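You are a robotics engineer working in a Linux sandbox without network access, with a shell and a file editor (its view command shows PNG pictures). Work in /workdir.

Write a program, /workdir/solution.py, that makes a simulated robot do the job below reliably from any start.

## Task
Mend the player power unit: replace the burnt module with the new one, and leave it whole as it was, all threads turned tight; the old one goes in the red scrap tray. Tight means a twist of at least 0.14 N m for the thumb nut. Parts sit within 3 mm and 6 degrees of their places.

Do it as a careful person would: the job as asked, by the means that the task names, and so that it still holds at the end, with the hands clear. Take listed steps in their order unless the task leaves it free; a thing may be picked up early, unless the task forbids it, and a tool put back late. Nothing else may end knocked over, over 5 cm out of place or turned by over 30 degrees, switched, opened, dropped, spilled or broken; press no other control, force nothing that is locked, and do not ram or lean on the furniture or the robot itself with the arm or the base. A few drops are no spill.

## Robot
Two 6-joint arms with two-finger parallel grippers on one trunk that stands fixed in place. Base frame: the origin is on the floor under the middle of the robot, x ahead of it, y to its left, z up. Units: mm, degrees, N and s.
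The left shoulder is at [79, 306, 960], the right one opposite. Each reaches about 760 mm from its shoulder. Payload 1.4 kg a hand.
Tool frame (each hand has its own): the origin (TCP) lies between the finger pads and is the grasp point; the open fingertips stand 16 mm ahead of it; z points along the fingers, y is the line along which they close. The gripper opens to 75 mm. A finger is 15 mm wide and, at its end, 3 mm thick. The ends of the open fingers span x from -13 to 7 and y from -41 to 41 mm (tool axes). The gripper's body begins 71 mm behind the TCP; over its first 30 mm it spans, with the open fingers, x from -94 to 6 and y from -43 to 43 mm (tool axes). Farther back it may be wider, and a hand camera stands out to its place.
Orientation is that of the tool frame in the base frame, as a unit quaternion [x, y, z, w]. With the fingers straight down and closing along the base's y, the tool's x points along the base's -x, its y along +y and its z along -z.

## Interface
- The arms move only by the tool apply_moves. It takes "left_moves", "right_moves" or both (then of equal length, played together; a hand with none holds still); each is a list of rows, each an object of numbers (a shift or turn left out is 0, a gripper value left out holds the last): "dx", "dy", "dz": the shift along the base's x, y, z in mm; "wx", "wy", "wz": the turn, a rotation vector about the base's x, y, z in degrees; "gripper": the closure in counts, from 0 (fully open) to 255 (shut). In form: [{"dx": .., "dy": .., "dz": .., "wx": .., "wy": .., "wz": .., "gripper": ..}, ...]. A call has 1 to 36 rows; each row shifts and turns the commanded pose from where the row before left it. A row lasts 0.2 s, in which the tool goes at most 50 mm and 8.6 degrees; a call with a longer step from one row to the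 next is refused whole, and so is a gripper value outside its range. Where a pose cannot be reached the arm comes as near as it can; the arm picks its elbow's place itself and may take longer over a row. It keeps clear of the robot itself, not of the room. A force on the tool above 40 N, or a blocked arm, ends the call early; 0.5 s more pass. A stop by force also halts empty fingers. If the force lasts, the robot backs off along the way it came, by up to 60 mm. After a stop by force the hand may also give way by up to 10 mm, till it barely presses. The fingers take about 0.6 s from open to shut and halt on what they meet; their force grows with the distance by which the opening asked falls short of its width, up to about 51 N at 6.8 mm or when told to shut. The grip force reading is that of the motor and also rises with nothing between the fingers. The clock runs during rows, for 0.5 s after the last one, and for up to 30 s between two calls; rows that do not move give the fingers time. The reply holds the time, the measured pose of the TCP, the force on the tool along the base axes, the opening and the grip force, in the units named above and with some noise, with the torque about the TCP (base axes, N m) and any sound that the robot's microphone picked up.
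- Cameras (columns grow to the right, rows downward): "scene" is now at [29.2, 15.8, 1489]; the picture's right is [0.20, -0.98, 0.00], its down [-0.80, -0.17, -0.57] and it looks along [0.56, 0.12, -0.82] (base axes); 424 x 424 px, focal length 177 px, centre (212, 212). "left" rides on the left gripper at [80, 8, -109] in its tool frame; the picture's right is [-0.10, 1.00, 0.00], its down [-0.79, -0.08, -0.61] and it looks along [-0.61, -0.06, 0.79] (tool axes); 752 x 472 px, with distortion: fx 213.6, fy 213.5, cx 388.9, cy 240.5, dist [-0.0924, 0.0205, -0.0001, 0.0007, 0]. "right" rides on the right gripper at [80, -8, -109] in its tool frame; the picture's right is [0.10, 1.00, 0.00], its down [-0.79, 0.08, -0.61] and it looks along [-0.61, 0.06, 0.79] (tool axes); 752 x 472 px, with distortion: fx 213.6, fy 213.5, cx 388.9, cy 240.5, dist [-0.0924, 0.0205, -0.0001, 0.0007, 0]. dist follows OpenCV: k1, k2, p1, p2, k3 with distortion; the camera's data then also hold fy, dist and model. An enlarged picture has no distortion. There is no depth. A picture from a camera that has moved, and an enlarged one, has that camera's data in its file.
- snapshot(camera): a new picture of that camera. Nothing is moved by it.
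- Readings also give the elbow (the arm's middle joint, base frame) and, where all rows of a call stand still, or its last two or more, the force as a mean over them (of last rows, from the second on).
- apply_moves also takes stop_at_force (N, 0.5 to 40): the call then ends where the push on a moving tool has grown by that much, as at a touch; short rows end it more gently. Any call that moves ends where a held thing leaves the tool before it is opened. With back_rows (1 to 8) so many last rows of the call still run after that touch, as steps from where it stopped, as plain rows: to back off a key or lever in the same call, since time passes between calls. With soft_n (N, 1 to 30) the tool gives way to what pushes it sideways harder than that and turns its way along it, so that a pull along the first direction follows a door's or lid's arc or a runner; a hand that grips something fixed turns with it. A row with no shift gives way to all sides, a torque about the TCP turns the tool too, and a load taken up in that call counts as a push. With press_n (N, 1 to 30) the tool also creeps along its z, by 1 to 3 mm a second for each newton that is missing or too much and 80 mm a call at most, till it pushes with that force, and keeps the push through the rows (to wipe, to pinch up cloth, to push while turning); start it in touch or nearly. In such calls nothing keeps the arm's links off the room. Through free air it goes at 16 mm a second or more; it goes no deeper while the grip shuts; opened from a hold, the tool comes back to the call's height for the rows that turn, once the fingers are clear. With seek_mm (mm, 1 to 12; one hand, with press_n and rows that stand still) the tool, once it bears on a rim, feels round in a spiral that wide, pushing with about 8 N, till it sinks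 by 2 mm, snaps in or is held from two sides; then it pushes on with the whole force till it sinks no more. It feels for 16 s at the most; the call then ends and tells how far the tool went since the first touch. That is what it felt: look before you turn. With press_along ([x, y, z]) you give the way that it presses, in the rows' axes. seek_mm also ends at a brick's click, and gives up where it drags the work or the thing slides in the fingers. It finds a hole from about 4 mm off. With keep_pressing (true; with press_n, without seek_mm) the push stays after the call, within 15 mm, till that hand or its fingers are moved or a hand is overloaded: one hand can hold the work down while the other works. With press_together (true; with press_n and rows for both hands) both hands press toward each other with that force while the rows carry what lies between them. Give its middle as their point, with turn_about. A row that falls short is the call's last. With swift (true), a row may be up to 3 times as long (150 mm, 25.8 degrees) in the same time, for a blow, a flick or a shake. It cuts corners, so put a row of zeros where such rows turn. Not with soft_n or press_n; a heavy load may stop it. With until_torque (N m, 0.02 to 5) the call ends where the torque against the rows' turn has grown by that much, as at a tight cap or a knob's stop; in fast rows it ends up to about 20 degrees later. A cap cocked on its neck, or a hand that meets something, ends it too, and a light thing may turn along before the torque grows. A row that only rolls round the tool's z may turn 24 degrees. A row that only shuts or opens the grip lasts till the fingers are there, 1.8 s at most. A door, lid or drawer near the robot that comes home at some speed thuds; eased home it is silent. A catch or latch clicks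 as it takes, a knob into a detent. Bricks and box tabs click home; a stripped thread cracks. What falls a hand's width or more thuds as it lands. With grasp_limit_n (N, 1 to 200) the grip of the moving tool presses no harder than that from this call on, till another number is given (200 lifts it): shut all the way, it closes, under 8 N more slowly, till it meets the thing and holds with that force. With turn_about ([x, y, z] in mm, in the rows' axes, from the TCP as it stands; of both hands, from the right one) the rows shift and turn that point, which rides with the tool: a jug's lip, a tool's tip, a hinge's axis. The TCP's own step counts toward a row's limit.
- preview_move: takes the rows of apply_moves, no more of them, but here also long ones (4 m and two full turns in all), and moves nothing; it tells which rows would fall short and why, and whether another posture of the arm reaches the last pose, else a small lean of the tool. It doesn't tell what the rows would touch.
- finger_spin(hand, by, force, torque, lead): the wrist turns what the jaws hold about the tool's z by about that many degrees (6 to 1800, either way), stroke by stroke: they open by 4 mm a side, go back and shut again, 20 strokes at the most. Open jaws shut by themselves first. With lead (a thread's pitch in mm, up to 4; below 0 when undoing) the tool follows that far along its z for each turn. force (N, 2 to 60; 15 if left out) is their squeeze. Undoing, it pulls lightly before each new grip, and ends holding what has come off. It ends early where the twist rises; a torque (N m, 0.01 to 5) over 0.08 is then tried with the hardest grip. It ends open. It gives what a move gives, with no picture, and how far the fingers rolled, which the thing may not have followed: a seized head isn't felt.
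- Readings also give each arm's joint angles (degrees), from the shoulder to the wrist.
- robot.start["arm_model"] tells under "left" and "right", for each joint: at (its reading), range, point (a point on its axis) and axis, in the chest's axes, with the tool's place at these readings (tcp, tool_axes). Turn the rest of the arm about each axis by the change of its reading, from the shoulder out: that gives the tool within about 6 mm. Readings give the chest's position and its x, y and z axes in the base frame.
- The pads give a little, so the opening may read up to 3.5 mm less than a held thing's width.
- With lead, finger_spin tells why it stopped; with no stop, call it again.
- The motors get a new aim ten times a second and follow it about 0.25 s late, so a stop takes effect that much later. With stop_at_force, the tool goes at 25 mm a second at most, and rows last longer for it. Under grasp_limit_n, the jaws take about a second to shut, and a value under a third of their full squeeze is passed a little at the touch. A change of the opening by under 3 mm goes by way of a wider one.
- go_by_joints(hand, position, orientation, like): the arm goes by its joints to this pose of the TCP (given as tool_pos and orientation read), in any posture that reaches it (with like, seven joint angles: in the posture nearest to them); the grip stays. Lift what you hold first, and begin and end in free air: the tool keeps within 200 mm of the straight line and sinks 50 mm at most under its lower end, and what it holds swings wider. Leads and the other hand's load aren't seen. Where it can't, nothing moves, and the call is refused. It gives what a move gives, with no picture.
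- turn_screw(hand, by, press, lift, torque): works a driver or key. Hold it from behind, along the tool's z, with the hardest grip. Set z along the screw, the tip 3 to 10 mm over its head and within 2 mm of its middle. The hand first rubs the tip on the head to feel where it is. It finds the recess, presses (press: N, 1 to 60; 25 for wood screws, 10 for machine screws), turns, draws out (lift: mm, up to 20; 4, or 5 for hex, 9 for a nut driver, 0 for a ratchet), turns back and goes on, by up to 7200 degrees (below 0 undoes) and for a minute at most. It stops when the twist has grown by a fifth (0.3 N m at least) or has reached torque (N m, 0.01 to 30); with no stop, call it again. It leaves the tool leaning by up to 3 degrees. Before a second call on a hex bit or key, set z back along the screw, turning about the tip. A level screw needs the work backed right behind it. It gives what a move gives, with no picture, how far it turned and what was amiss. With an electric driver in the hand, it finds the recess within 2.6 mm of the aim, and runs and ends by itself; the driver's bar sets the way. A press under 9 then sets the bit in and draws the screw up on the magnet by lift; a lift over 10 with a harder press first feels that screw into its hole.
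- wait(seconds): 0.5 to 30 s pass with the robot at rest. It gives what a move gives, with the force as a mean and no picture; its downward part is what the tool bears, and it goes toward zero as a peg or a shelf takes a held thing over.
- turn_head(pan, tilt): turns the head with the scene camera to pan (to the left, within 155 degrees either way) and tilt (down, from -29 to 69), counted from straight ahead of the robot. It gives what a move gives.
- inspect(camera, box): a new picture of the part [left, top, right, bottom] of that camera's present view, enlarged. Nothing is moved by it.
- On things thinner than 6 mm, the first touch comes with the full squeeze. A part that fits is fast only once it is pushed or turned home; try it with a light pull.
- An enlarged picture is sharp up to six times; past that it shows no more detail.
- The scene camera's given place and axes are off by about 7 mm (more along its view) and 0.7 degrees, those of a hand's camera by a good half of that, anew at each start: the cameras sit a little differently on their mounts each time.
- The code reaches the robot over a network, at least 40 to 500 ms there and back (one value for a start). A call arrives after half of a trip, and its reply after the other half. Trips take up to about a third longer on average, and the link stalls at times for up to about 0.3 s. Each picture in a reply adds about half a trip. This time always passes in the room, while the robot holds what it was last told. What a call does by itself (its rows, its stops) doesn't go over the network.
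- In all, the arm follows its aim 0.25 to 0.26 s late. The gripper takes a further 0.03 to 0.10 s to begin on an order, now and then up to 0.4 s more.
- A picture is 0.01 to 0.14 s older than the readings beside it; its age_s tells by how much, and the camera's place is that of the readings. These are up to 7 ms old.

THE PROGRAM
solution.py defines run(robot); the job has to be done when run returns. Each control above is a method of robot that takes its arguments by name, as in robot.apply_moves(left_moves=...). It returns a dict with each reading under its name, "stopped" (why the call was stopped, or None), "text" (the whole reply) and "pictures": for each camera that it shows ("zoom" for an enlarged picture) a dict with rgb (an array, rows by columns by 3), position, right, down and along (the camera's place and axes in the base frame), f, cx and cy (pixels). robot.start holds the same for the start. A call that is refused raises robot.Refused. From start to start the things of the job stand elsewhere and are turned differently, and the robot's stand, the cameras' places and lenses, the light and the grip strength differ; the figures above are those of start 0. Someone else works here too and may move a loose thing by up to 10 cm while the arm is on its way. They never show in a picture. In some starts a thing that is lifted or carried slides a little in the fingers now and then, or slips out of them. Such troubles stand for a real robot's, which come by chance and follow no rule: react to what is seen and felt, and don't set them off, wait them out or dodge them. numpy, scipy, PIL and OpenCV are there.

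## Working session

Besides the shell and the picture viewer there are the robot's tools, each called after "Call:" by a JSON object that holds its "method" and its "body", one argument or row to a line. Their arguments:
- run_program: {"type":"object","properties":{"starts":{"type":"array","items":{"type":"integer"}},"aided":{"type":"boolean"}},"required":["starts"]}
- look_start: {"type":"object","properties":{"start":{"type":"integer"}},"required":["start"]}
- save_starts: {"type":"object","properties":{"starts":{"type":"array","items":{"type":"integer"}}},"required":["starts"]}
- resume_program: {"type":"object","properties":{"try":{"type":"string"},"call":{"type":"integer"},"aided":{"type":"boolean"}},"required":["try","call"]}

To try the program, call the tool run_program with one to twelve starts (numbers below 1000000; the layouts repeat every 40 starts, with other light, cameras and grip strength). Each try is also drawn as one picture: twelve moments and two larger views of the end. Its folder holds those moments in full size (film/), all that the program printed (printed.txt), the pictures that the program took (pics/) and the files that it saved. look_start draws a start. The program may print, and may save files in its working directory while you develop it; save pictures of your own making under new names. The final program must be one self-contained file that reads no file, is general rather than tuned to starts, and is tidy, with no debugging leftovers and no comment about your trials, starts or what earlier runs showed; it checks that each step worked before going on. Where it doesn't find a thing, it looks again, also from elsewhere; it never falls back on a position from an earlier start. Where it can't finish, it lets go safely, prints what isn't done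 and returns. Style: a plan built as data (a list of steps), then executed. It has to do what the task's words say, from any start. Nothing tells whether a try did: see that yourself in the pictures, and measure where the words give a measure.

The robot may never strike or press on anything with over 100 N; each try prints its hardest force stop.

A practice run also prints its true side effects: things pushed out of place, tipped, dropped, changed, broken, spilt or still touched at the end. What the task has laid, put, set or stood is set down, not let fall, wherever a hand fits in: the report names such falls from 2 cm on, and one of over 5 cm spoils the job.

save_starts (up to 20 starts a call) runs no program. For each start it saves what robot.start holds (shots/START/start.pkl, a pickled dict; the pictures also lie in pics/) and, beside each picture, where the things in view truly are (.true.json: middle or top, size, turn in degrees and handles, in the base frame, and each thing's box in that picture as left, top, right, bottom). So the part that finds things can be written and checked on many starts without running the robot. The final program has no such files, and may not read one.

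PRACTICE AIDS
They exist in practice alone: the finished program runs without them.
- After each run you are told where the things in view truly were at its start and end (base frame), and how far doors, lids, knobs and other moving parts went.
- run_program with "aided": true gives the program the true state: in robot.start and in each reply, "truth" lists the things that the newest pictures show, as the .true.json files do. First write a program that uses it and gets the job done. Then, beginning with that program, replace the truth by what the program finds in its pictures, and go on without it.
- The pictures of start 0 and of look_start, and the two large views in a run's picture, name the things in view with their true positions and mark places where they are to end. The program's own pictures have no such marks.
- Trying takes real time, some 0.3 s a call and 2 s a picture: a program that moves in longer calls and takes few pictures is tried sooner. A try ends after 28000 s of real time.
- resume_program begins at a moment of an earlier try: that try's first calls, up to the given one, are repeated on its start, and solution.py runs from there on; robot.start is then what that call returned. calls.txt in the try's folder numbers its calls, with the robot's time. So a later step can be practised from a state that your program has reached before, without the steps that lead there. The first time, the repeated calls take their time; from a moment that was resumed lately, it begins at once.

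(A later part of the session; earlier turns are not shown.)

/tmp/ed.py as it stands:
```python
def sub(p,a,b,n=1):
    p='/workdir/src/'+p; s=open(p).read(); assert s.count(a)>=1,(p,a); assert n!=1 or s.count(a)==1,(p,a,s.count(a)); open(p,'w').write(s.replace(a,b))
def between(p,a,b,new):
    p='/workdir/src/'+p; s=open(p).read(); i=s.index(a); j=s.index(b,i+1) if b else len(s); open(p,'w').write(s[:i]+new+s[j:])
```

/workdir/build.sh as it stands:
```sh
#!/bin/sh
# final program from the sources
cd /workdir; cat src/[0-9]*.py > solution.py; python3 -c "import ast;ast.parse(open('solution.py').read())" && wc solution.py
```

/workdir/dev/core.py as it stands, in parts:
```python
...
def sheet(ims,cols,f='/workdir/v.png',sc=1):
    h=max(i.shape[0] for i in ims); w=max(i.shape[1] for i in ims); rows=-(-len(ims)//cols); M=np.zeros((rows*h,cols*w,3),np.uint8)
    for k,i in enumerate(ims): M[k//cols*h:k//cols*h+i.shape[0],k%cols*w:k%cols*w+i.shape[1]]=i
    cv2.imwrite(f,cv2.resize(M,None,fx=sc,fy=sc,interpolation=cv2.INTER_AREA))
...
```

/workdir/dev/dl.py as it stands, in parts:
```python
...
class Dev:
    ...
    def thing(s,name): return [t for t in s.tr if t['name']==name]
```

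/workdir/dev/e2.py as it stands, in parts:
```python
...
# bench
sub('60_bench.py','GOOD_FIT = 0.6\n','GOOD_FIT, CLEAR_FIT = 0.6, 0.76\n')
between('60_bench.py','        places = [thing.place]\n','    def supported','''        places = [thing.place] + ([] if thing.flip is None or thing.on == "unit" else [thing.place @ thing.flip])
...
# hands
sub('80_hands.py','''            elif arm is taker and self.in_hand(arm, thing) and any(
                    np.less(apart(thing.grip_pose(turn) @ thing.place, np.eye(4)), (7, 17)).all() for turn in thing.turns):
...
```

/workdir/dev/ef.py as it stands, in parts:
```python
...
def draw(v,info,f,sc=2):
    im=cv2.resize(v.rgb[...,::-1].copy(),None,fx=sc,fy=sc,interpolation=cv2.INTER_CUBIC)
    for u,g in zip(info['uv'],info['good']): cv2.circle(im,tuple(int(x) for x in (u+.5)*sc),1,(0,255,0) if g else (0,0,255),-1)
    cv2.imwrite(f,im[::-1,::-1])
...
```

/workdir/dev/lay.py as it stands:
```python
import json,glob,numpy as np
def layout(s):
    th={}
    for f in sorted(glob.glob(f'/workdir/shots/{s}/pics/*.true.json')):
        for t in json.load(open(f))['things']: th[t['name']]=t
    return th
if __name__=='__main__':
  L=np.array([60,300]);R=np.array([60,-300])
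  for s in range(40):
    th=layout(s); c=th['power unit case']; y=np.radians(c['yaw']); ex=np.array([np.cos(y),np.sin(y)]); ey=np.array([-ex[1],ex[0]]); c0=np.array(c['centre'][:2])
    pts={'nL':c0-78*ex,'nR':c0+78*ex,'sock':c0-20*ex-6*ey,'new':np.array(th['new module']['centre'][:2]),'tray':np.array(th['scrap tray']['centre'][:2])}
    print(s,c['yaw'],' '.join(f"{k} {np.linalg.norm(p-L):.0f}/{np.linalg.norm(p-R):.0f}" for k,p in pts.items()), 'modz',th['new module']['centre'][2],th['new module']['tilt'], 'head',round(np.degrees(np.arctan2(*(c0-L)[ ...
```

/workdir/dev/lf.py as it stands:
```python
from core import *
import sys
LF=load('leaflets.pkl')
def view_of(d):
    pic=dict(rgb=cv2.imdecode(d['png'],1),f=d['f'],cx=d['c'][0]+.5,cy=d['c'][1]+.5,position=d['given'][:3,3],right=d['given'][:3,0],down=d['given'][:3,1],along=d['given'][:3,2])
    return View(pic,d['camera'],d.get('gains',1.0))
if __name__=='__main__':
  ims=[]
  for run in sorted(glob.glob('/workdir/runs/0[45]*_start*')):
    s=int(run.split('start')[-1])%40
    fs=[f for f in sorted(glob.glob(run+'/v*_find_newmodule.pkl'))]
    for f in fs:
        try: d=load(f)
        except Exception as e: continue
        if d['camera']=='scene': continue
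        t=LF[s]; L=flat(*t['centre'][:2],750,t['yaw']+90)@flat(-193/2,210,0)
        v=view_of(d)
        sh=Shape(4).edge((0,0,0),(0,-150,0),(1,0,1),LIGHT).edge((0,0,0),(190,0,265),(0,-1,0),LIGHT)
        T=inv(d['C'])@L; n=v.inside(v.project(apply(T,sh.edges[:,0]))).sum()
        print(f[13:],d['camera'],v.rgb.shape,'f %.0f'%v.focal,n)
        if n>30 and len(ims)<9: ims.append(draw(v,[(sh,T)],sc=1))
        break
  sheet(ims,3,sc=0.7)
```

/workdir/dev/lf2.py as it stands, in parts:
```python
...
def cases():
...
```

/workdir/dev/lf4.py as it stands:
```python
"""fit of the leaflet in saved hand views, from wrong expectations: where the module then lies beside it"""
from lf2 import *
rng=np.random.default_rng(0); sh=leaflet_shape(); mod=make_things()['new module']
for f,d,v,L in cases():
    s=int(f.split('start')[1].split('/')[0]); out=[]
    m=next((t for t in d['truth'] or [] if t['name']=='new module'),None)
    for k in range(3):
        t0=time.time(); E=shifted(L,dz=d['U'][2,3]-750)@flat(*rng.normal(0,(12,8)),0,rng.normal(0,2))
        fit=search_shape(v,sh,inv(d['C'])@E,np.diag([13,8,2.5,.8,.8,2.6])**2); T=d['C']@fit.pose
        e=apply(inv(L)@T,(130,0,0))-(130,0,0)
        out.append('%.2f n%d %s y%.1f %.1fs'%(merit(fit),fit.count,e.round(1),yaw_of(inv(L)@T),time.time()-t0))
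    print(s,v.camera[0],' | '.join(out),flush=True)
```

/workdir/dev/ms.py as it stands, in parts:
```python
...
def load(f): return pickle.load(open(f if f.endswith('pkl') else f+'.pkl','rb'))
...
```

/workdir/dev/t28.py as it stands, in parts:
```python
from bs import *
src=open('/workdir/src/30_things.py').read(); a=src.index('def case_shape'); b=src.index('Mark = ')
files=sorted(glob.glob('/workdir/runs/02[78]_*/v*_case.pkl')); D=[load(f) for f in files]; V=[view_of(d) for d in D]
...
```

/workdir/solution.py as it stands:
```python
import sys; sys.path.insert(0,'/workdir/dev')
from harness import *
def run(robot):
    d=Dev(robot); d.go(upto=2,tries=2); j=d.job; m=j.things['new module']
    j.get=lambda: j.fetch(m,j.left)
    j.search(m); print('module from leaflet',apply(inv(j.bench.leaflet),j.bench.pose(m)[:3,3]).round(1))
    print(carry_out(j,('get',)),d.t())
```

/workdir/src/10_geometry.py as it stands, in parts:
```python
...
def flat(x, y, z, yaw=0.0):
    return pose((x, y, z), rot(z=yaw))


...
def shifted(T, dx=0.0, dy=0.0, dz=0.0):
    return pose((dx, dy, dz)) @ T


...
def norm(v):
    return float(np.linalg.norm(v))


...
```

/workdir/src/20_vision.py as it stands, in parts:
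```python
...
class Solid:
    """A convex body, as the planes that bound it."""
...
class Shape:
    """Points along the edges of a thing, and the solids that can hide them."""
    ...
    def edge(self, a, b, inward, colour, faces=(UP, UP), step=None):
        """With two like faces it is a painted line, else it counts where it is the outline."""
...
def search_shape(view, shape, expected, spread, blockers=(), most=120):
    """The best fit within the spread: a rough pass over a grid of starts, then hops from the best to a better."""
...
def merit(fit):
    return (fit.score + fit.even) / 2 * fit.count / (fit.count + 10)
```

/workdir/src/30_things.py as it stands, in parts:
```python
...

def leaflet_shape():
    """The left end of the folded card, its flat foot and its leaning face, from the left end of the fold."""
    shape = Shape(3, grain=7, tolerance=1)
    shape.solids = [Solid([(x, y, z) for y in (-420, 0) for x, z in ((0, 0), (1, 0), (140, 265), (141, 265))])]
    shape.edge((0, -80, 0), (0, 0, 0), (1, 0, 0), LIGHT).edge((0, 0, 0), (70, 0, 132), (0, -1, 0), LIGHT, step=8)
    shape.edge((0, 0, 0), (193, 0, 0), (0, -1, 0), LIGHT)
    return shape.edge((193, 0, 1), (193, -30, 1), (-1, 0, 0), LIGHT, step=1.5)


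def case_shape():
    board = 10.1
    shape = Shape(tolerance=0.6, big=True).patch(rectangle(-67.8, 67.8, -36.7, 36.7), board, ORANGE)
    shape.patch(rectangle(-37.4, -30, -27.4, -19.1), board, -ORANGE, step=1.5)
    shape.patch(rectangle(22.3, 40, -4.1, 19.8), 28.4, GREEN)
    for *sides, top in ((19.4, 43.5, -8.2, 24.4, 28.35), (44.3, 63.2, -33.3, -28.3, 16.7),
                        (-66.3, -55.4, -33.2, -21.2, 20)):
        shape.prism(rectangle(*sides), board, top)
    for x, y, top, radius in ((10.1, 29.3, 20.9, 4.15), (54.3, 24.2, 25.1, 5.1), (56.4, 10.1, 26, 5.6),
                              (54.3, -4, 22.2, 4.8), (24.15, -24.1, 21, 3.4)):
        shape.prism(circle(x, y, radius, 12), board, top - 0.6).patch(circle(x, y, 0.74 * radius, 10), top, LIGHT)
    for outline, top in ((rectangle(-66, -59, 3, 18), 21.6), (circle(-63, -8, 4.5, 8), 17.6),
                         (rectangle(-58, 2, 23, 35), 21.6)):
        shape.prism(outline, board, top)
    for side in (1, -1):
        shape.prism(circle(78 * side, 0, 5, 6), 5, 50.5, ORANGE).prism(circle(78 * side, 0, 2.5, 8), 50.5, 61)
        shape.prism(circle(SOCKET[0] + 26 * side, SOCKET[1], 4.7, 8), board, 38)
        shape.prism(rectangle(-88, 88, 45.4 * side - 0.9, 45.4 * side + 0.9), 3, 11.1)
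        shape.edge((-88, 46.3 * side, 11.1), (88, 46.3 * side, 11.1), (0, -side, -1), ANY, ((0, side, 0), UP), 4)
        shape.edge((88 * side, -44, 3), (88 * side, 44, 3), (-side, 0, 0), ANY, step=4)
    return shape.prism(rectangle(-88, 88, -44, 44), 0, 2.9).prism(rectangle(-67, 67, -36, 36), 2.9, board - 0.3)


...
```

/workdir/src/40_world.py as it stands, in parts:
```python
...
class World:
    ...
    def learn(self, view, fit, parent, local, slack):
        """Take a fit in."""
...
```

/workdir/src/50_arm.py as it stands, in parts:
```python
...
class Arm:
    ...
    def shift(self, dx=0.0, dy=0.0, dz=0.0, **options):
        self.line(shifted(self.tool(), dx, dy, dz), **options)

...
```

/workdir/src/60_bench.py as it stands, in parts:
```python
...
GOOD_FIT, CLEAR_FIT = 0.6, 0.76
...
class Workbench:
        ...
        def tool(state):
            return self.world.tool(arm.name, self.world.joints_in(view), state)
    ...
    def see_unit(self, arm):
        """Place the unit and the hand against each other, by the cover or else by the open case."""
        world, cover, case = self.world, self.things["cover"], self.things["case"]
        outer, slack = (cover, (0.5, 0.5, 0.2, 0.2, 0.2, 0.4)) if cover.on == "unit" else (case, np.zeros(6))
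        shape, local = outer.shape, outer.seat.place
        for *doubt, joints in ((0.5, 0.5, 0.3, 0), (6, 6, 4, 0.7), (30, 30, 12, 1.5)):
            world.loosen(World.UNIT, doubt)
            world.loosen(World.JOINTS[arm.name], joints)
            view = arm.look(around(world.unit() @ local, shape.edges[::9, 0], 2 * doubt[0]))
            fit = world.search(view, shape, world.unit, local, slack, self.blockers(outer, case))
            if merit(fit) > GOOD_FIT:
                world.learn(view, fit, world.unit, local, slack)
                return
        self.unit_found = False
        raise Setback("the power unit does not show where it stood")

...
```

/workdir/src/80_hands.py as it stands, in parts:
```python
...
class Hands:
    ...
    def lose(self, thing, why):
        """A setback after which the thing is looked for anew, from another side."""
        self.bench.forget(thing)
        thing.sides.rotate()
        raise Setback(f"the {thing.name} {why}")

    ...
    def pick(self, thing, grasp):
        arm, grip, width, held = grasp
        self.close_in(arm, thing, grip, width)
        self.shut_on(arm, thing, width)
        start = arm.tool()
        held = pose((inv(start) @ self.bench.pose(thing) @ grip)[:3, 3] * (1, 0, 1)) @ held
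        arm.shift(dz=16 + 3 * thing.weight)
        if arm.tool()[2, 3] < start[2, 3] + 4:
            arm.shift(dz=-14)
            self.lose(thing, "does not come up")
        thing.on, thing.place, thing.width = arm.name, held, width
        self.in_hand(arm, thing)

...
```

```bash
cd /workdir && ./build.sh; grep -n -B1 "leaflet" runs/054_start41/log.txt | cut -c1-150; echo; sed -n '/===== end/,$p' runs/054_start206/log.txt | cut -c1-150; grep -B1 "leaflet scene" runs/054_start206/log.txt
```

```text
  2409  14503 120524 solution.py
6-  7.9 #7 v003_fingers s sc 0.98 n 128 d [ 5.4  3.8 -1.3] [ 0.3 -0.  -1.4] 0.5s
7:      leaflet scene [-11.9   2.4] y2.0 [-8.2  0.6] y0.6
--
9- 15.2 #9 v004_fingers l sc 0.90 n 128 d [-5.4 19.9 -7.5] [ 2.1  2.7 -1.2] 0.9s
10:      leaflet left [-8.2  0.6] y0.6 [-3.   0.4] y-0.9
--
13- 15.2 #11 v007_fingers s sc 0.98 n 128 d [ 6.8  4.8 -0.5] [ 0.2 -0.1 -1.8] 0.4s
14:      leaflet scene [-4.2 -1.9] y2.0 [ 1.5 -2.1] y0.2
--
38- 46.5 #30 v016_fingers l sc 0.95 n 119 d [ 1.7 -1.6  3.6] [-0.5 -0.4 -0.9] 0.5s
39:      leaflet left [ 1.5 -2.1] y0.2 [ 2.7 -4.3] y-0.9
--
45- 60.6 #36 v020_fingers l sc 0.95 n 103 d [0.2 1.2 3.4] [-0.5  1.  -0.3] 0.4s
46:      leaflet left [ 2.7 -4.3] y-0.9 [ 4.5 -3.2] y-1.1

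===== end 2  35.0 #25
 38.6 #26 l travel<stand_back U [-187.5 -213.6  223.2] F [0.6, -0.1, -0.6] op 57.7   
 42.1 #27 r travel<go_over U [432.6 -27.3 142.6] F [1.1, -0.8, 0.4] op 50.2   
 42.1 #28 v014_tray r sc 1.00 n 130 d [-5.2  1.4  1.3] [ 0.8 -0.6 -0. ] 0.9s
 42.1 #29 v015_pad r sc 0.94 n 108 d [ 0.5 -5.5 -3.4] [ 2.3 -0.9  1.1] 1.0s
 42.1 #30 v016_fingers r sc 0.95 n 104 d [ 9.2 -1.   0.9] [-1.  -0.1 -0.3] 0.4s
      leaflet right [-1.9  6. ] y-0.1 [5.9 4.9] y-0.7
 42.1 #31 v017_find_newmodule r ['0.95 [ 541. -156.  758.] y-146 t0'] 0.6s
 42.1 #32 v018_find_newmodule r ['0.95 [ 541. -156.  758.] y-146 t0'] 0.7s
 42.1 #33 v019_newmodule r sc 0.96 n 109 d [ 3.6 -2.1  3.1] [0.7 2.  0.4] 0.4s
 42.1 #33 v020_newmodule r sc 0.73 n 109 d [-3.2  1.8  2.7] [-0.6 -1.4  0.7] 0.5s
      off new module on_seat [388.48 137.17 -12.15] tilt 1.9 [([366.0, 137.0, 7.0], 0)]
 51.1 #34 r travel<stand_back U [ 591.7 -182.7  222.3] F [0.5, 0.9, 0.0] op 50.2   
 57.3 #35 r travel<close_in U [369.  133.8  48.7] F [-2.0, -1.9, 0.6] op 46.1   
 57.3 #36 v021_newmodule r sc 0.82 n 130 d [-7.2 -0.8  1.8] [-0.5  1.   0.5] 1.1s
 57.3 #36 v022_newmodule r sc 0.62 n 130 d [7.2 0.5 1.6] [ 0.5 -1.   0.4] 1.0s
 60.7 #37 r settle<close_in U [367.7 131.7  26.2] F [1.3, 0.8, -0.4] op 46.1   
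 60.7 #38 v023_newmodule r sc 0.76 n 130 d [-0.8  0.2 -0.3] [-0.3  0.  -0.6] 0.4s
 60.7 #38 v024_newmodule r sc 0.66 n 130 d [ 0.6  0.3 -0.2] [ 0.6 -0.5  0.5] 0.4s
 62.8 #39 r settle<close_in U [367.3 134.6  17.9] F [-2.6, -1.2, 0.8] op 46.1   
 63.6 #40 r settle<close_in U [367.7 134.8  16.8] F [0.2, 0.2, 1.9] op 46.0   
 64.4 #41 r settle<close_in U [367.6 134.6  16.6] F [-1.9, -0.9, 3.0] op 46.0   
 65.2 #42 r settle<close_in U [367.3 134.5  16.3] F [-3.1, -0.7, 4.2] op 46.0   
 66.2 #43 r grip<shut_on U [367.7 134.6  14.7] F [-0.4, -0.4, 3.3] op 30.8   
 67.2 #44 r shift<pick U [369.5 132.   15.7] F [-1.4, -1.5, -0.1] op 30.8   
 68.5 #45 r shift<pick U [369.3 133.   14.5] F [-1.9, -0.2, 2.9] op 30.8   
!!!!! get: the new module does not come up
 69.6 #46 r grip<withdraw U [370.1 132.3  14.5] F [-0.4, -0.3, 4.3] op 44.8   
 70.8 #47 r withdraw<recover U [372.4 122.6  34.5] F [2.1, 1.0, -0.6] op 44.8   
 74.8 #48 r travel<go_over U [431.7 -27.9 140.2] F [1.0, 1.2, -1.0] op 50.0   
 74.8 #49 v025_tray r sc 0.89 n 132 d [ 2.7 -3.5  1. ] [ 0.  -0.3  0.5] 1.0s
 74.8 #50 v026_pad r sc 0.99 n 108 d [-2.8  5.8 -3.2] [ 3.1 -0.4 -2.5] 0.9s
 74.8 #51 v027_fingers r sc 0.95 n 125 d [-5.8 -1.4  0.2] [ 0.3 -0.7  0.2] 0.4s
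      leaflet right [5.9 4.9] y-0.7 [-0.1  4.1] y-0.5
 74.8 #52 v028_find_newmodule r ['0.84 [ 543. -159.  758.] y-136 t0'] 0.8s
 80.5 #53 r travel<go_over U [428.9  -0.7 181.9] F [-1.1, -0.7, 0.1] op 50.0   
 80.5 #54 v029_tray r sc 1.00 n 132 d [-0.2  5.   0.3] [-0.3 -0.2  0.6] 0.9s
 80.5 #55 v030_pad r sc 0.99 n 108 d [ 0.3  0.9 -1.4] [ 2.8 -0.1 -0.1] 0.7s
 80.5 #56 v031_fingers r sc 0.98 n 128 d [1.3 0.6 0.9] [-0.  -0.8  0. ] 0.4s
      leaflet right [-0.1  4.1] y-0.5 [0.5 4.7] y-0.5
 80.5 #57 v032_find_newmodule r ['0.96 [ 544. -159.  758.] y-135 t0'] 0.8s
 80.5 #58 v033_newmodule r sc 0.99 n 109 d [ 1.2 -1.6  2.6] [1.2 0.9 0.1] 0.3s
 80.5 #58 v034_newmodule r sc 0.76 n 109 d [-1.1  1.4  2.4] [-1.4 -1.1  0.4] 0.4s
      off new module on_seat [390.11 141.81 -12.2 ] tilt 1.4 [([368.0, 138.0, 7.0], 0)]
 88.0 #59 r travel<stand_back U [ 593.7 -185.3  226.4] F [0.2, 0.2, 0.8] op 50.0   
 94.2 #60 l travel<close_in U [367.4 135.2  52.9] F [0.1, 0.3, 1.2] op 45.4   
 94.2 #61 v035_newmodule l sc 0.92 n 130 d [2.6 3.8 5.6] [-0.  -0.5  0.6] 1.0s
 94.2 #61 v036_newmodule l sc 0.76 n 130 d [-2.7 -5.   5.1] [-0.2 -0.6  2. ] 1.0s
 97.4 #62 l settle<close_in U [369.7 137.6  27.8] F [-3.3, 3.0, -0.5] op 45.4   
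 98.2 #63 l settle<close_in U [373.1 135.4  26.9] F [1.3, -0.8, -0.2] op 45.4   
 98.2 #64 v037_newmodule l sc 0.87 n 130 d [0.2 0.6 1.4] [-0.2 -0.1  0.8] 0.7s
 98.2 #64 v038_newmodule l sc 0.74 n 130 d [-0.4 -1.2  1.3] [ 0.3 -0.4  0.9] 0.7s
100.9 #65 l settle<close_in U [375.2 134.9  15.5] F [0.4, -0.3, 0.4] op 45.4   
101.8 #66 l settle<close_in U [372.9 137.9  13.6] F [-2.4, 2.3, 0.3] op 45.3   
102.6 #67 l settle<close_in U [374.7 135.9  14.1] F [-0.6, 0.2, 0.3] op 45.5   
103.4 #68 l settle<close_in U [373.2 137.1  14. ] F [-0.3, -0.7, 0.3] op 45.5   
104.4 #69 l grip<shut_on U [371.8 135.9  14. ] F [-0.2, 1.4, 1.1] op 31.7   
105.5 #70 l shift<pick U [369.7 133.6  25.6] F [-2.9, 1.8, 0.1] op 31.7   
105.5 #71 v039_newmodule l sc 0.49 n 114 d [0.7 0.4 2.6] [ 0.6  3.3 -0.8] 0.1s
105.5 #71 v040_newmodule l sc 0.36 n 106 d [-0.1  0.5 -1.1] [ 0.2 -0.4  0.2] 0.1s
105.5 #72 v041_newmodule l sc 0.73 n 116 d [-0.7 -0.4  1.7] [ 0.3 11.3  0.1] 0.3s
105.5 #72 v042_newmodule l sc 0.75 n 102 d [0.7 0.6 1.8] [  0.1 -11.5   0.2] 0.5s
105.5 #73 v043_newmodule l sc 0.80 n 115 d [-0.3  1.2 -0.3] [ 0.1  0.2 -1. ] 0.1s
105.5 #73 v044_newmodule l sc 0.75 n 97 d [-0.1  0.1 -0. ] [ 0.4 -0.4  0.4] 0.1s
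116.4 #74 l travel<set_down U [-154.9    7.6   37.6] F [0.9, 0.0, 0.2] op 31.7   
116.4 #75 v045_newmodule l sc 0.92 n 106 d [-0.  -1.9 -1.6] [ 0.  -0.3  0.8] 0.1s
116.4 #75 v046_newmodule l sc 0.91 n 107 d [-0.1  1.4 -1.8] [-0.2  0.2  0.3] 0.1s
118.0 #76 l set_down<lay_down U [-153.5   10.3   22.3] F [-0.5, -0.1, -1.2] op 31.7   
119.0 #77 l sink<set_down U [-154.5    8.6   15. ] F [-0.6, 0.4, 0.0] op 32.0   
120.1 #78 l sink<set_down U [-154.6    8.8   10.4] F [-1.7, -0.1, 2.6] op 32.0   
121.3 #79 l sink<set_down U [-153.2    9.9    9.9] F [-3.1, 0.6, 6.8] op 32.0   
122.5 #80 l push<set_down U [-153.4   10.2   10.8] F [-0.1, 0.3, 2.2] op 32.0 lead -1.6  
123.5 #81 l grip<let_go U [-153.     9.6   10.2] F [-0.6, 0.4, -0.5] op 45.7 lead -2.5  
124.9 #82 l shift<let_go U [-153.6    8.9   44.4] F [-0.4, -0.5, -0.6] op 45.7   
124.9 #83 v047_newmodule l sc 1.00 n 131 d [-1.7 -0.4 -3.6] [-0.5 -0.3  0.1] 1.0s
124.9 #83 v048_newmodule l sc 0.81 n 131 d [ 1.7 -0.1 -4. ] [ 0.  -0.3  0.6] 1.1s
130.3 #84 l travel<close_in U [-152.1    7.    46.9] F [0.1, 0.0, 0.5] op 33.7   
130.3 #85 v049_newmodule l sc 0.99 n 109 d [ 0.4 -0.9 -0.3] [-0.3 -0.2  0.4] 0.5s
130.3 #85 v050_newmodule l sc 0.90 n 109 d [-0.2  0.9 -0.1] [ 0.3 -0.1  0.3] 0.6s
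132.7 #86 l settle<close_in U [-151.4    5.6   25.2] F [0.1, -0.7, 0.3] op 33.7   
132.7 #87 v051_newmodule l sc 1.00 n 107 d [ 0.1  0.3 -0.1] [-0.6  0.  -0. ] 0.3s
132.7 #87 v052_newmodule l sc 0.90 n 107 d [-0.1 -0.3  0.1] [ 0.5  0.5 -0. ] 0.4s
134.6 #88 l settle<close_in U [-153.3    6.6   13.1] F [0.8, -0.4, 0.2] op 33.7   
135.4 #89 l settle<close_in U [-150.9    6.    12.1] F [0.3, 1.1, 0.6] op 33.7   
136.4 #90 l grip<shut_on U [-151.2    6.2   12.2] F [1.0, -0.6, 0.4] op 18.8   
137.4 #91 l shift<pick U [-150.9    4.2   23.9] F [1.7, 1.1, -1.3] op 18.8   
137.4 #92 v053_newmodule l sc 0.99 n 73 d [ 0.7 -0.1  0.3] [ 0.1 -0.1  0.4] 0.0s
137.4 #92 v054_newmodule l sc 0.91 n 68 d [-0.5  0.1  0.6] [0.  0.2 0.5] 0.1s
137.4 #93 v055_newmodule l sc 0.99 n 73 d [ 0.1 -0.  -0.2] [-0. -0.  0.] 0.0s
137.4 #93 v056_newmodule l sc 0.91 n 68 d [ 0.1 -0.   0.2] [0.2 0.3 0.1] 0.1s
  7.4 #7 v003_fingers s sc 0.98 n 128 d [-0.6  1.7  0. ] [ 0.1 -0.1 -0.3] 0.5s
      leaflet scene [2.5 5. ] y0.0 [1.6 5. ] y-0.4
--
 14.4 #11 v007_fingers s sc 0.98 n 128 d [-1.5  1.6 -0. ] [ 0.1 -0.1 -0.2] 0.3s
      leaflet scene [-0.5  5. ] y0.0 [-1.9  6. ] y-0.1
```

```bash
cd /workdir && python3 -c "
import cv2,numpy as np
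ims=[cv2.imread(f) for f in ['runs/054_start206/v016_fingers.jpg','runs/054_start206/v027_fingers.jpg','runs/054_start41/v004_fingers.jpg','runs/054_start206/v015_pad.jpg']]
cv2.imwrite('v.png',np.vstack([np.hstack(ims[:2]),np.hstack(ims[2:])]))"
```

```text
(no output)
```

View /workdir/v.png

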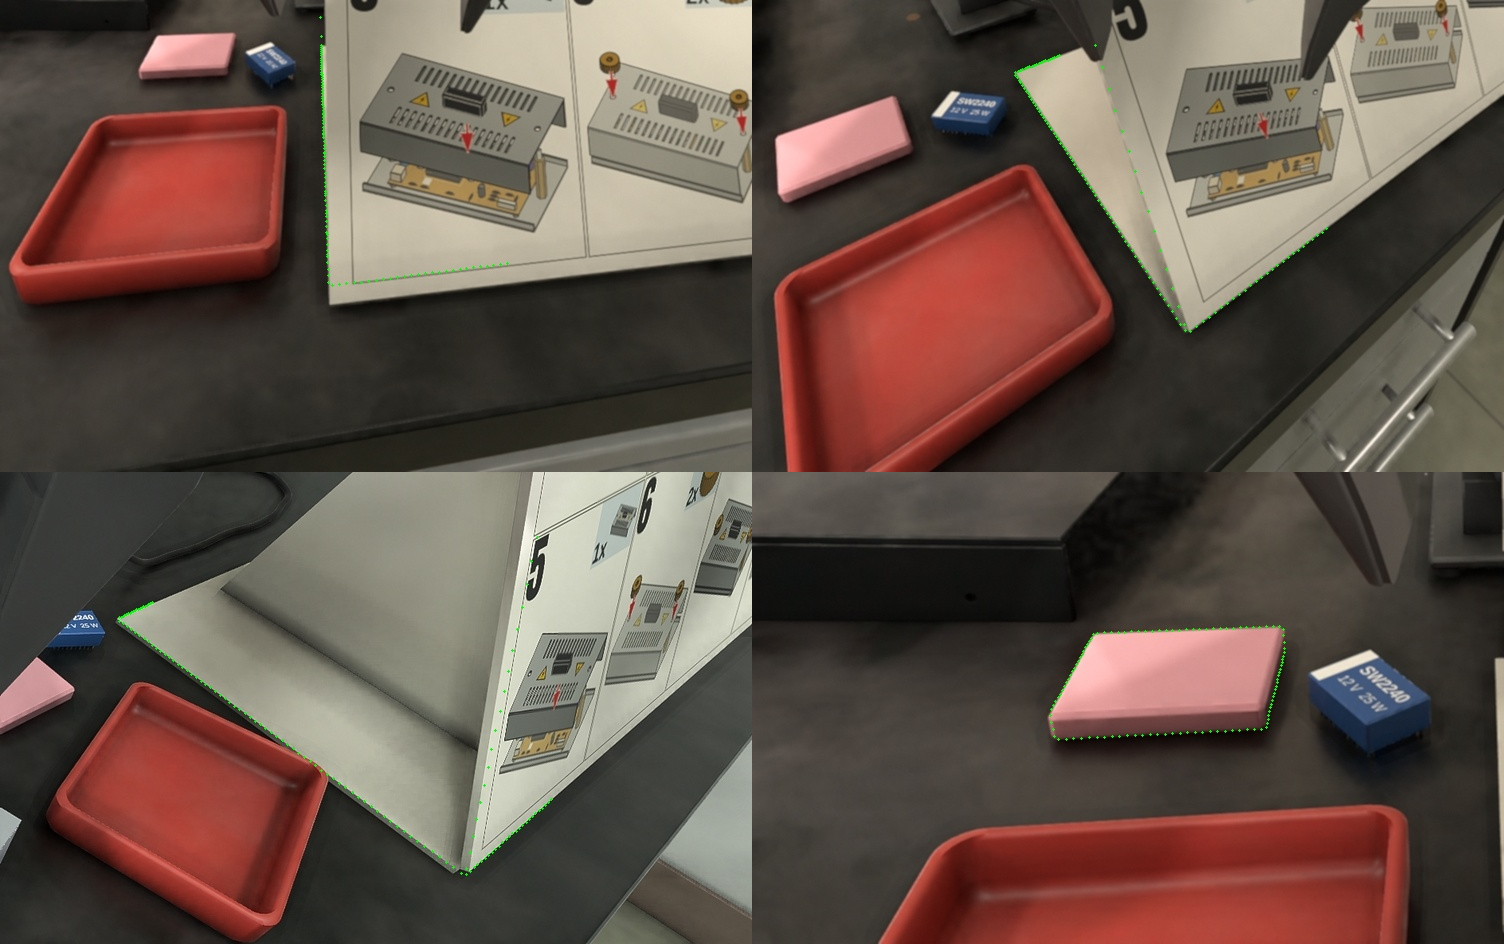

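```bash
cd /workdir/dev && python3 - <<'E'
from ed import *
between('30_things.py','def leaflet_shape','def case_shape','''def leaflet_shape():
    """The left end of the folded card, its flat foot and its leaning face, from the left end of the fold."""
    shape, right = Shape(3, grain=7, tolerance=1), (0, -1, 0)
    stark = LIGHT / 7                   # the faint steps of its print do not count
    shape.solids = [Solid([(x, y, z) for y in (-420, 0) for x, z in ((0, 0), (1, 0), (140, 265), (141, 265))])]
    shape.edge((0, -80, 0), (0, 0, 0), (1, 0, 0), stark).edge((0, 0, 0), (70, 0, 132), right, stark, (right, right))
    return shape.edge((0, 0, 0), (193, 0, 0), right, stark).edge((193, 0, 1), (193, -40, 1), (-1, 0, 0), stark)


''')
sub('60_bench.py','''        if merit(fit) > GOOD_FIT:
            world.learn(view, fit, world.bench, self.leaflet, slack)''','''        if merit(fit) > CLEAR_FIT:
            world.learn(view, fit, world.bench, self.leaflet, slack)''')
sub('80_hands.py','''        arm.shift(dz=16 + 3 * thing.weight)
        if arm.tool()[2, 3] < start[2, 3] + 4:
            arm.shift(dz=-14)
            self.lose(thing, "does not come up")
''','''        for _ in range(2):              # the soft arm may spend the first lift on easing off
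            arm.shift(dz=16 + 3 * thing.weight)
            if arm.tool()[2, 3] > start[2, 3] + 4:
                break
        else:
            arm.shift(dz=-22)
            self.lose(thing, "does not come up")
''')
s=open('lf4.py').read()
s=s.replace("for f,d,v,L in cases():","""def more():
    for f in sorted(glob.glob('/workdir/runs/054*/v*_fingers.pkl')):
        d=load(f); t=LF[int(f.split('start')[1].split('/')[0])%40]
        if norm(d['E'][:3,3])>150: yield f,d,view_of(d),flat(*t['centre'][:2],750,t['yaw']+90)@flat(-193/2,210,0)
for f,d,v,L in [*more(),*cases()]:""")
open('lf4.py','w').write(s)
E
python3 lf4.py
```

```text
206 s 0.91 n103 [1.8 5.9 5.4] y-0.2 0.1s | 0.91 n103 [1.8 5.9 5.4] y-0.2 0.1s | 0.91 n103 [2.1 5.8 5.2] y-0.5 0.1s
206 l 0.77 n103 [ 0.7 -8.1 11.3] y-1.4 0.2s | 0.77 n103 [ 0.7 -8.  11.3] y-1.4 0.2s | 0.77 n103 [ 0.7 -8.2 11.3] y-1.4 0.2s
206 s 0.91 n103 [-1.9  6.3  0.7] y-0.3 0.1s | 0.91 n103 [-1.8  6.2  0.3] y-0.0 0.1s | 0.91 n103 [-1.7  6.2  0.4] y-0.3 0.1s
206 r 0.83 n91 [-0.4  4.4  0.8] y-0.4 0.1s | 0.83 n91 [-0.4  4.4  0.8] y-0.4 0.1s | 0.83 n91 [-0.1  4.3  0.4] y-0.4 0.1s
206 r 0.91 n103 [-0.3  4.1  3.3] y-0.6 0.2s | 0.91 n103 [-0.1  4.1  3. ] y-0.5 0.2s | 0.91 n103 [-0.2  4.1  3.2] y-0.6 0.2s
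206 r 0.90 n103 [1.1 4.9 4.3] y-0.5 0.2s | 0.90 n103 [1.1 4.8 4.1] y-0.5 0.2s | 0.90 n103 [1.1 4.9 4.3] y-0.5 0.2s
41 s 0.91 n103 [-7.   3.3  1.8] y0.5 0.2s | 0.91 n103 [-6.7  3.1  1.3] y0.4 0.1s | 0.91 n103 [-7.   3.3  1.6] y0.7 0.2s
41 l 0.56 n103 [-22.2  29.   -1.7] y2.1 0.2s | 0.50 n103 [-14.3  31.1  -0.2] y2.3 0.2s | 0.53 n103 [-23.5  29.8  -0.9] y2.4 0.2s
41 s 0.91 n103 [ 2.3 -0.8  7.4] y0.2 0.1s | 0.91 n103 [ 2.1 -0.8  7.8] y0.2 0.1s | 0.91 n103 [ 2.3 -0.8  7.8] y-0.1 0.1s
41 l 0.88 n103 [ 3.3 -5.6  7.9] y-0.8 0.1s | 0.88 n103 [ 3.3 -5.6  7.9] y-0.7 0.1s | 0.88 n103 [ 3.2 -5.7  7.9] y-0.7 0.1s
41 l 0.75 n103 [ 2.7 -3.3  3.4] y-1.4 0.2s | 0.75 n103 [ 2.5 -4.   3.6] y-0.9 0.2s | 0.75 n103 [ 2.7 -3.4  3.4] y-1.4 0.2s
15 r 0.00 n0 [-44.8  26.    0.5] y3.9 0.0s | 0.16 n22 [ 16.6 -16.   -0.9] y1.0 0.1s | 0.21 n19 [ 12.3 -20.   -1.3] y0.1 0.0s
25 r 0.71 n41 [-17.4   1.6  -4.1] y1.2 0.2s | 0.71 n42 [-14.8   1.5  -6. ] y1.2 0.2s | 0.71 n42 [-14.2   1.5  -6.4] y1.2 0.2s
11 r 0.83 n68 [ 3.1  6.  -1.7] y1.0 0.2s | 0.83 n68 [ 3.2  6.  -1.7] y1.0 0.2s | 0.63 n62 [-17.2   5.7  -1.4] y1.0 0.2s
25 r 0.71 n42 [-16.8   1.   -5.7] y0.8 0.2s | 0.71 n42 [-16.4   1.   -6. ] y0.8 0.2s | 0.71 n42 [-15.    0.9  -6.9] y0.8 0.2s
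55 r 0.00 n0 [-15.2  34.6   0.8] y4.3 0.0s | 0.00 n0 [-56.4  29.1   0.9] y2.6 0.0s | 0.00 n0 [-22.3  23.1   0.7] y2.7 0.0s
53 r 0.70 n103 [ 0.1 -2.3 -0.3] y-0.8 0.2s | 0.71 n103 [ 0.1 -2.3 -0.2] y-0.8 0.2s | 0.70 n103 [ 0.1 -2.3 -0.1] y-0.8 0.2s
45 r 0.74 n91 [-2.8  0.6 -3.1] y1.2 0.2s | 0.74 n91 [-2.8  0.6 -3.2] y1.2 0.2s | 0.74 n91 [-2.9  0.6 -2.9] y1.2 0.2s
49 r 0.79 n57 [-5.6  4.2 -2.8] y0.9 0.2s | 0.81 n56 [-5.   4.2 -3.3] y0.8 0.1s | 0.82 n57 [-3.6  4.1 -4.4] y0.8 0.1s
53 r 0.71 n103 [ 2.7 -0.9  1.4] y-0.3 0.2s | 0.71 n103 [ 2.8 -1.   1. ] y-0.3 0.2s | 0.71 n103 [ 2.8 -1.   0.7] y-0.3 0.2s
60 r 0.73 n96 [-5.   2.7 -0.7] y0.9 0.2s | 0.73 n96 [-5.   2.6 -0.7] y0.9 0.2s | 0.73 n96 [-5.   2.7 -0.6] y0.9 0.2s
69 r 0.82 n45 [-3.5  1.3 -1. ] y0.3 0.1s | 0.82 n45 [-2.3  1.3 -2. ] y0.3 0.2s | 0.59 n53 [19.7  1.5 -1.1] y0.3 0.2s
78 r 0.76 n95 [-3.1 -5.5 -2.4] y0.3 0.2s | 0.76 n95 [-3.1 -5.5 -2.5] y0.3 0.2s | 0.76 n95 [-3.1 -5.5 -2.6] y0.3 0.2s
40 r 0.88 n72 [ 5.5 -6.2 -2.9] y-0.2 0.2s | 0.88 n72 [ 5.5 -6.4 -3. ] y-0.4 0.2s | 0.88 n72 [ 5.5 -6.4 -2.8] y-0.3 0.2s
41 r 0.90 n92 [ 14.2 -10.3   5. ] y-0.8 0.2s | 0.90 n92 [ 14.3 -10.3   4.8] y-0.8 0.2s | 0.90 n92 [ 14.2 -10.3   5.1] y-0.8 0.2s
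44 r 0.87 n100 [14.9 -1.6 -5.2] y0.5 0.2s | 0.87 n100 [14.9 -1.6 -5.2] y0.5 0.2s | 0.87 n100 [14.8 -1.6 -5. ] y0.5 0.1s
65 r 0.78 n54 [ 4.5  3.9 -3.4] y1.1 0.2s | 0.32 n45 [-24.1 -45.3  -4.7] y-5.8 0.2s | 0.78 n54 [ 6.   3.8 -4.9] y1.1 0.1s
86 r 0.89 n98 [ 1.7 -2.7  1.5] y-0.1 0.1s | 0.89 n98 [ 1.7 -2.7  1.5] y-0.2 0.1s | 0.89 n98 [ 1.7 -2.7  1.4] y-0.1 0.1s
95 r 0.00 n0 [-14.5  14.7  -1.7] y3.6 0.0s | 0.00 n0 [-16.7  14.3  -1.6] y2.3 0.0s | 0.00 n0 [-36.7  35.2  -1.4] y0.6 0.0s
63 r 0.72 n101 [11.3 -5.6  0.4] y-0.2 0.2s | 0.72 n101 [11.3 -5.6  0.6] y-0.2 0.2s | 0.72 n101 [11.3 -5.6  0.3] y-0.2 0.2s
2035 r 0.90 n103 [ 8.3 -8.3 -2. ] y-0.9 0.1s | 0.90 n103 [ 8.3 -8.3 -2. ] y-0.9 0.2s | 0.90 n103 [ 8.3 -8.3 -2. ] y-0.9 0.2s
2037 r 0.69 n90 [-5.4 -5.4 -2. ] y0.9 0.2s | 0.53 n86 [ 20.9 -29.7  -2.3] y-7.9 0.2s | 0.69 n90 [-5.4 -5.4 -2.2] y0.9 0.2s
206 r 0.74 n59 [-7.7  4.9  0.8] y-0.7 0.1s | 0.73 n56 [-17.2   5.    0.8] y-0.7 0.1s | 0.74 n58 [-11.5   5.    0.8] y-0.7 0.1s
41 l 0.86 n64 [ 6.  -7.6  3.3] y-1.2 0.1s | 0.86 n64 [ 5.3 -6.5  4.2] y-1.4 0.1s | 0.51 n47 [-45.4  -5.2   4.3] y-1.3 0.1s
```

```bash
cd /workdir/dev && cat > lf5.py <<'E'
from lf2 import *
sh=leaflet_shape(); ims=[]
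for f,d,v,L in cases():
    s=int(f.split('start')[1].split('/')[0])
    if s not in (53,60,63,2037) or '045' in f: continue
    E=shifted(L,dz=d['U'][2,3]-750)
    fit=search_shape(v,sh,inv(d['C'])@E,np.diag([13,8,2.5,.8,.8,2.6])**2); ims.append(draw(v,[(sh,fit.pose)],sc=1.3)); print(s,fit.score,fit.even)
sheet(ims,2)
E
python3 lf5.py
```

```text
53 0.8737864077669902 0.686550806325348
60 0.9166666666666666 0.7053534940743766
63 0.8910891089108911 0.6916823393799669
2037 0.8444444444444444 0.6547085201793721
```

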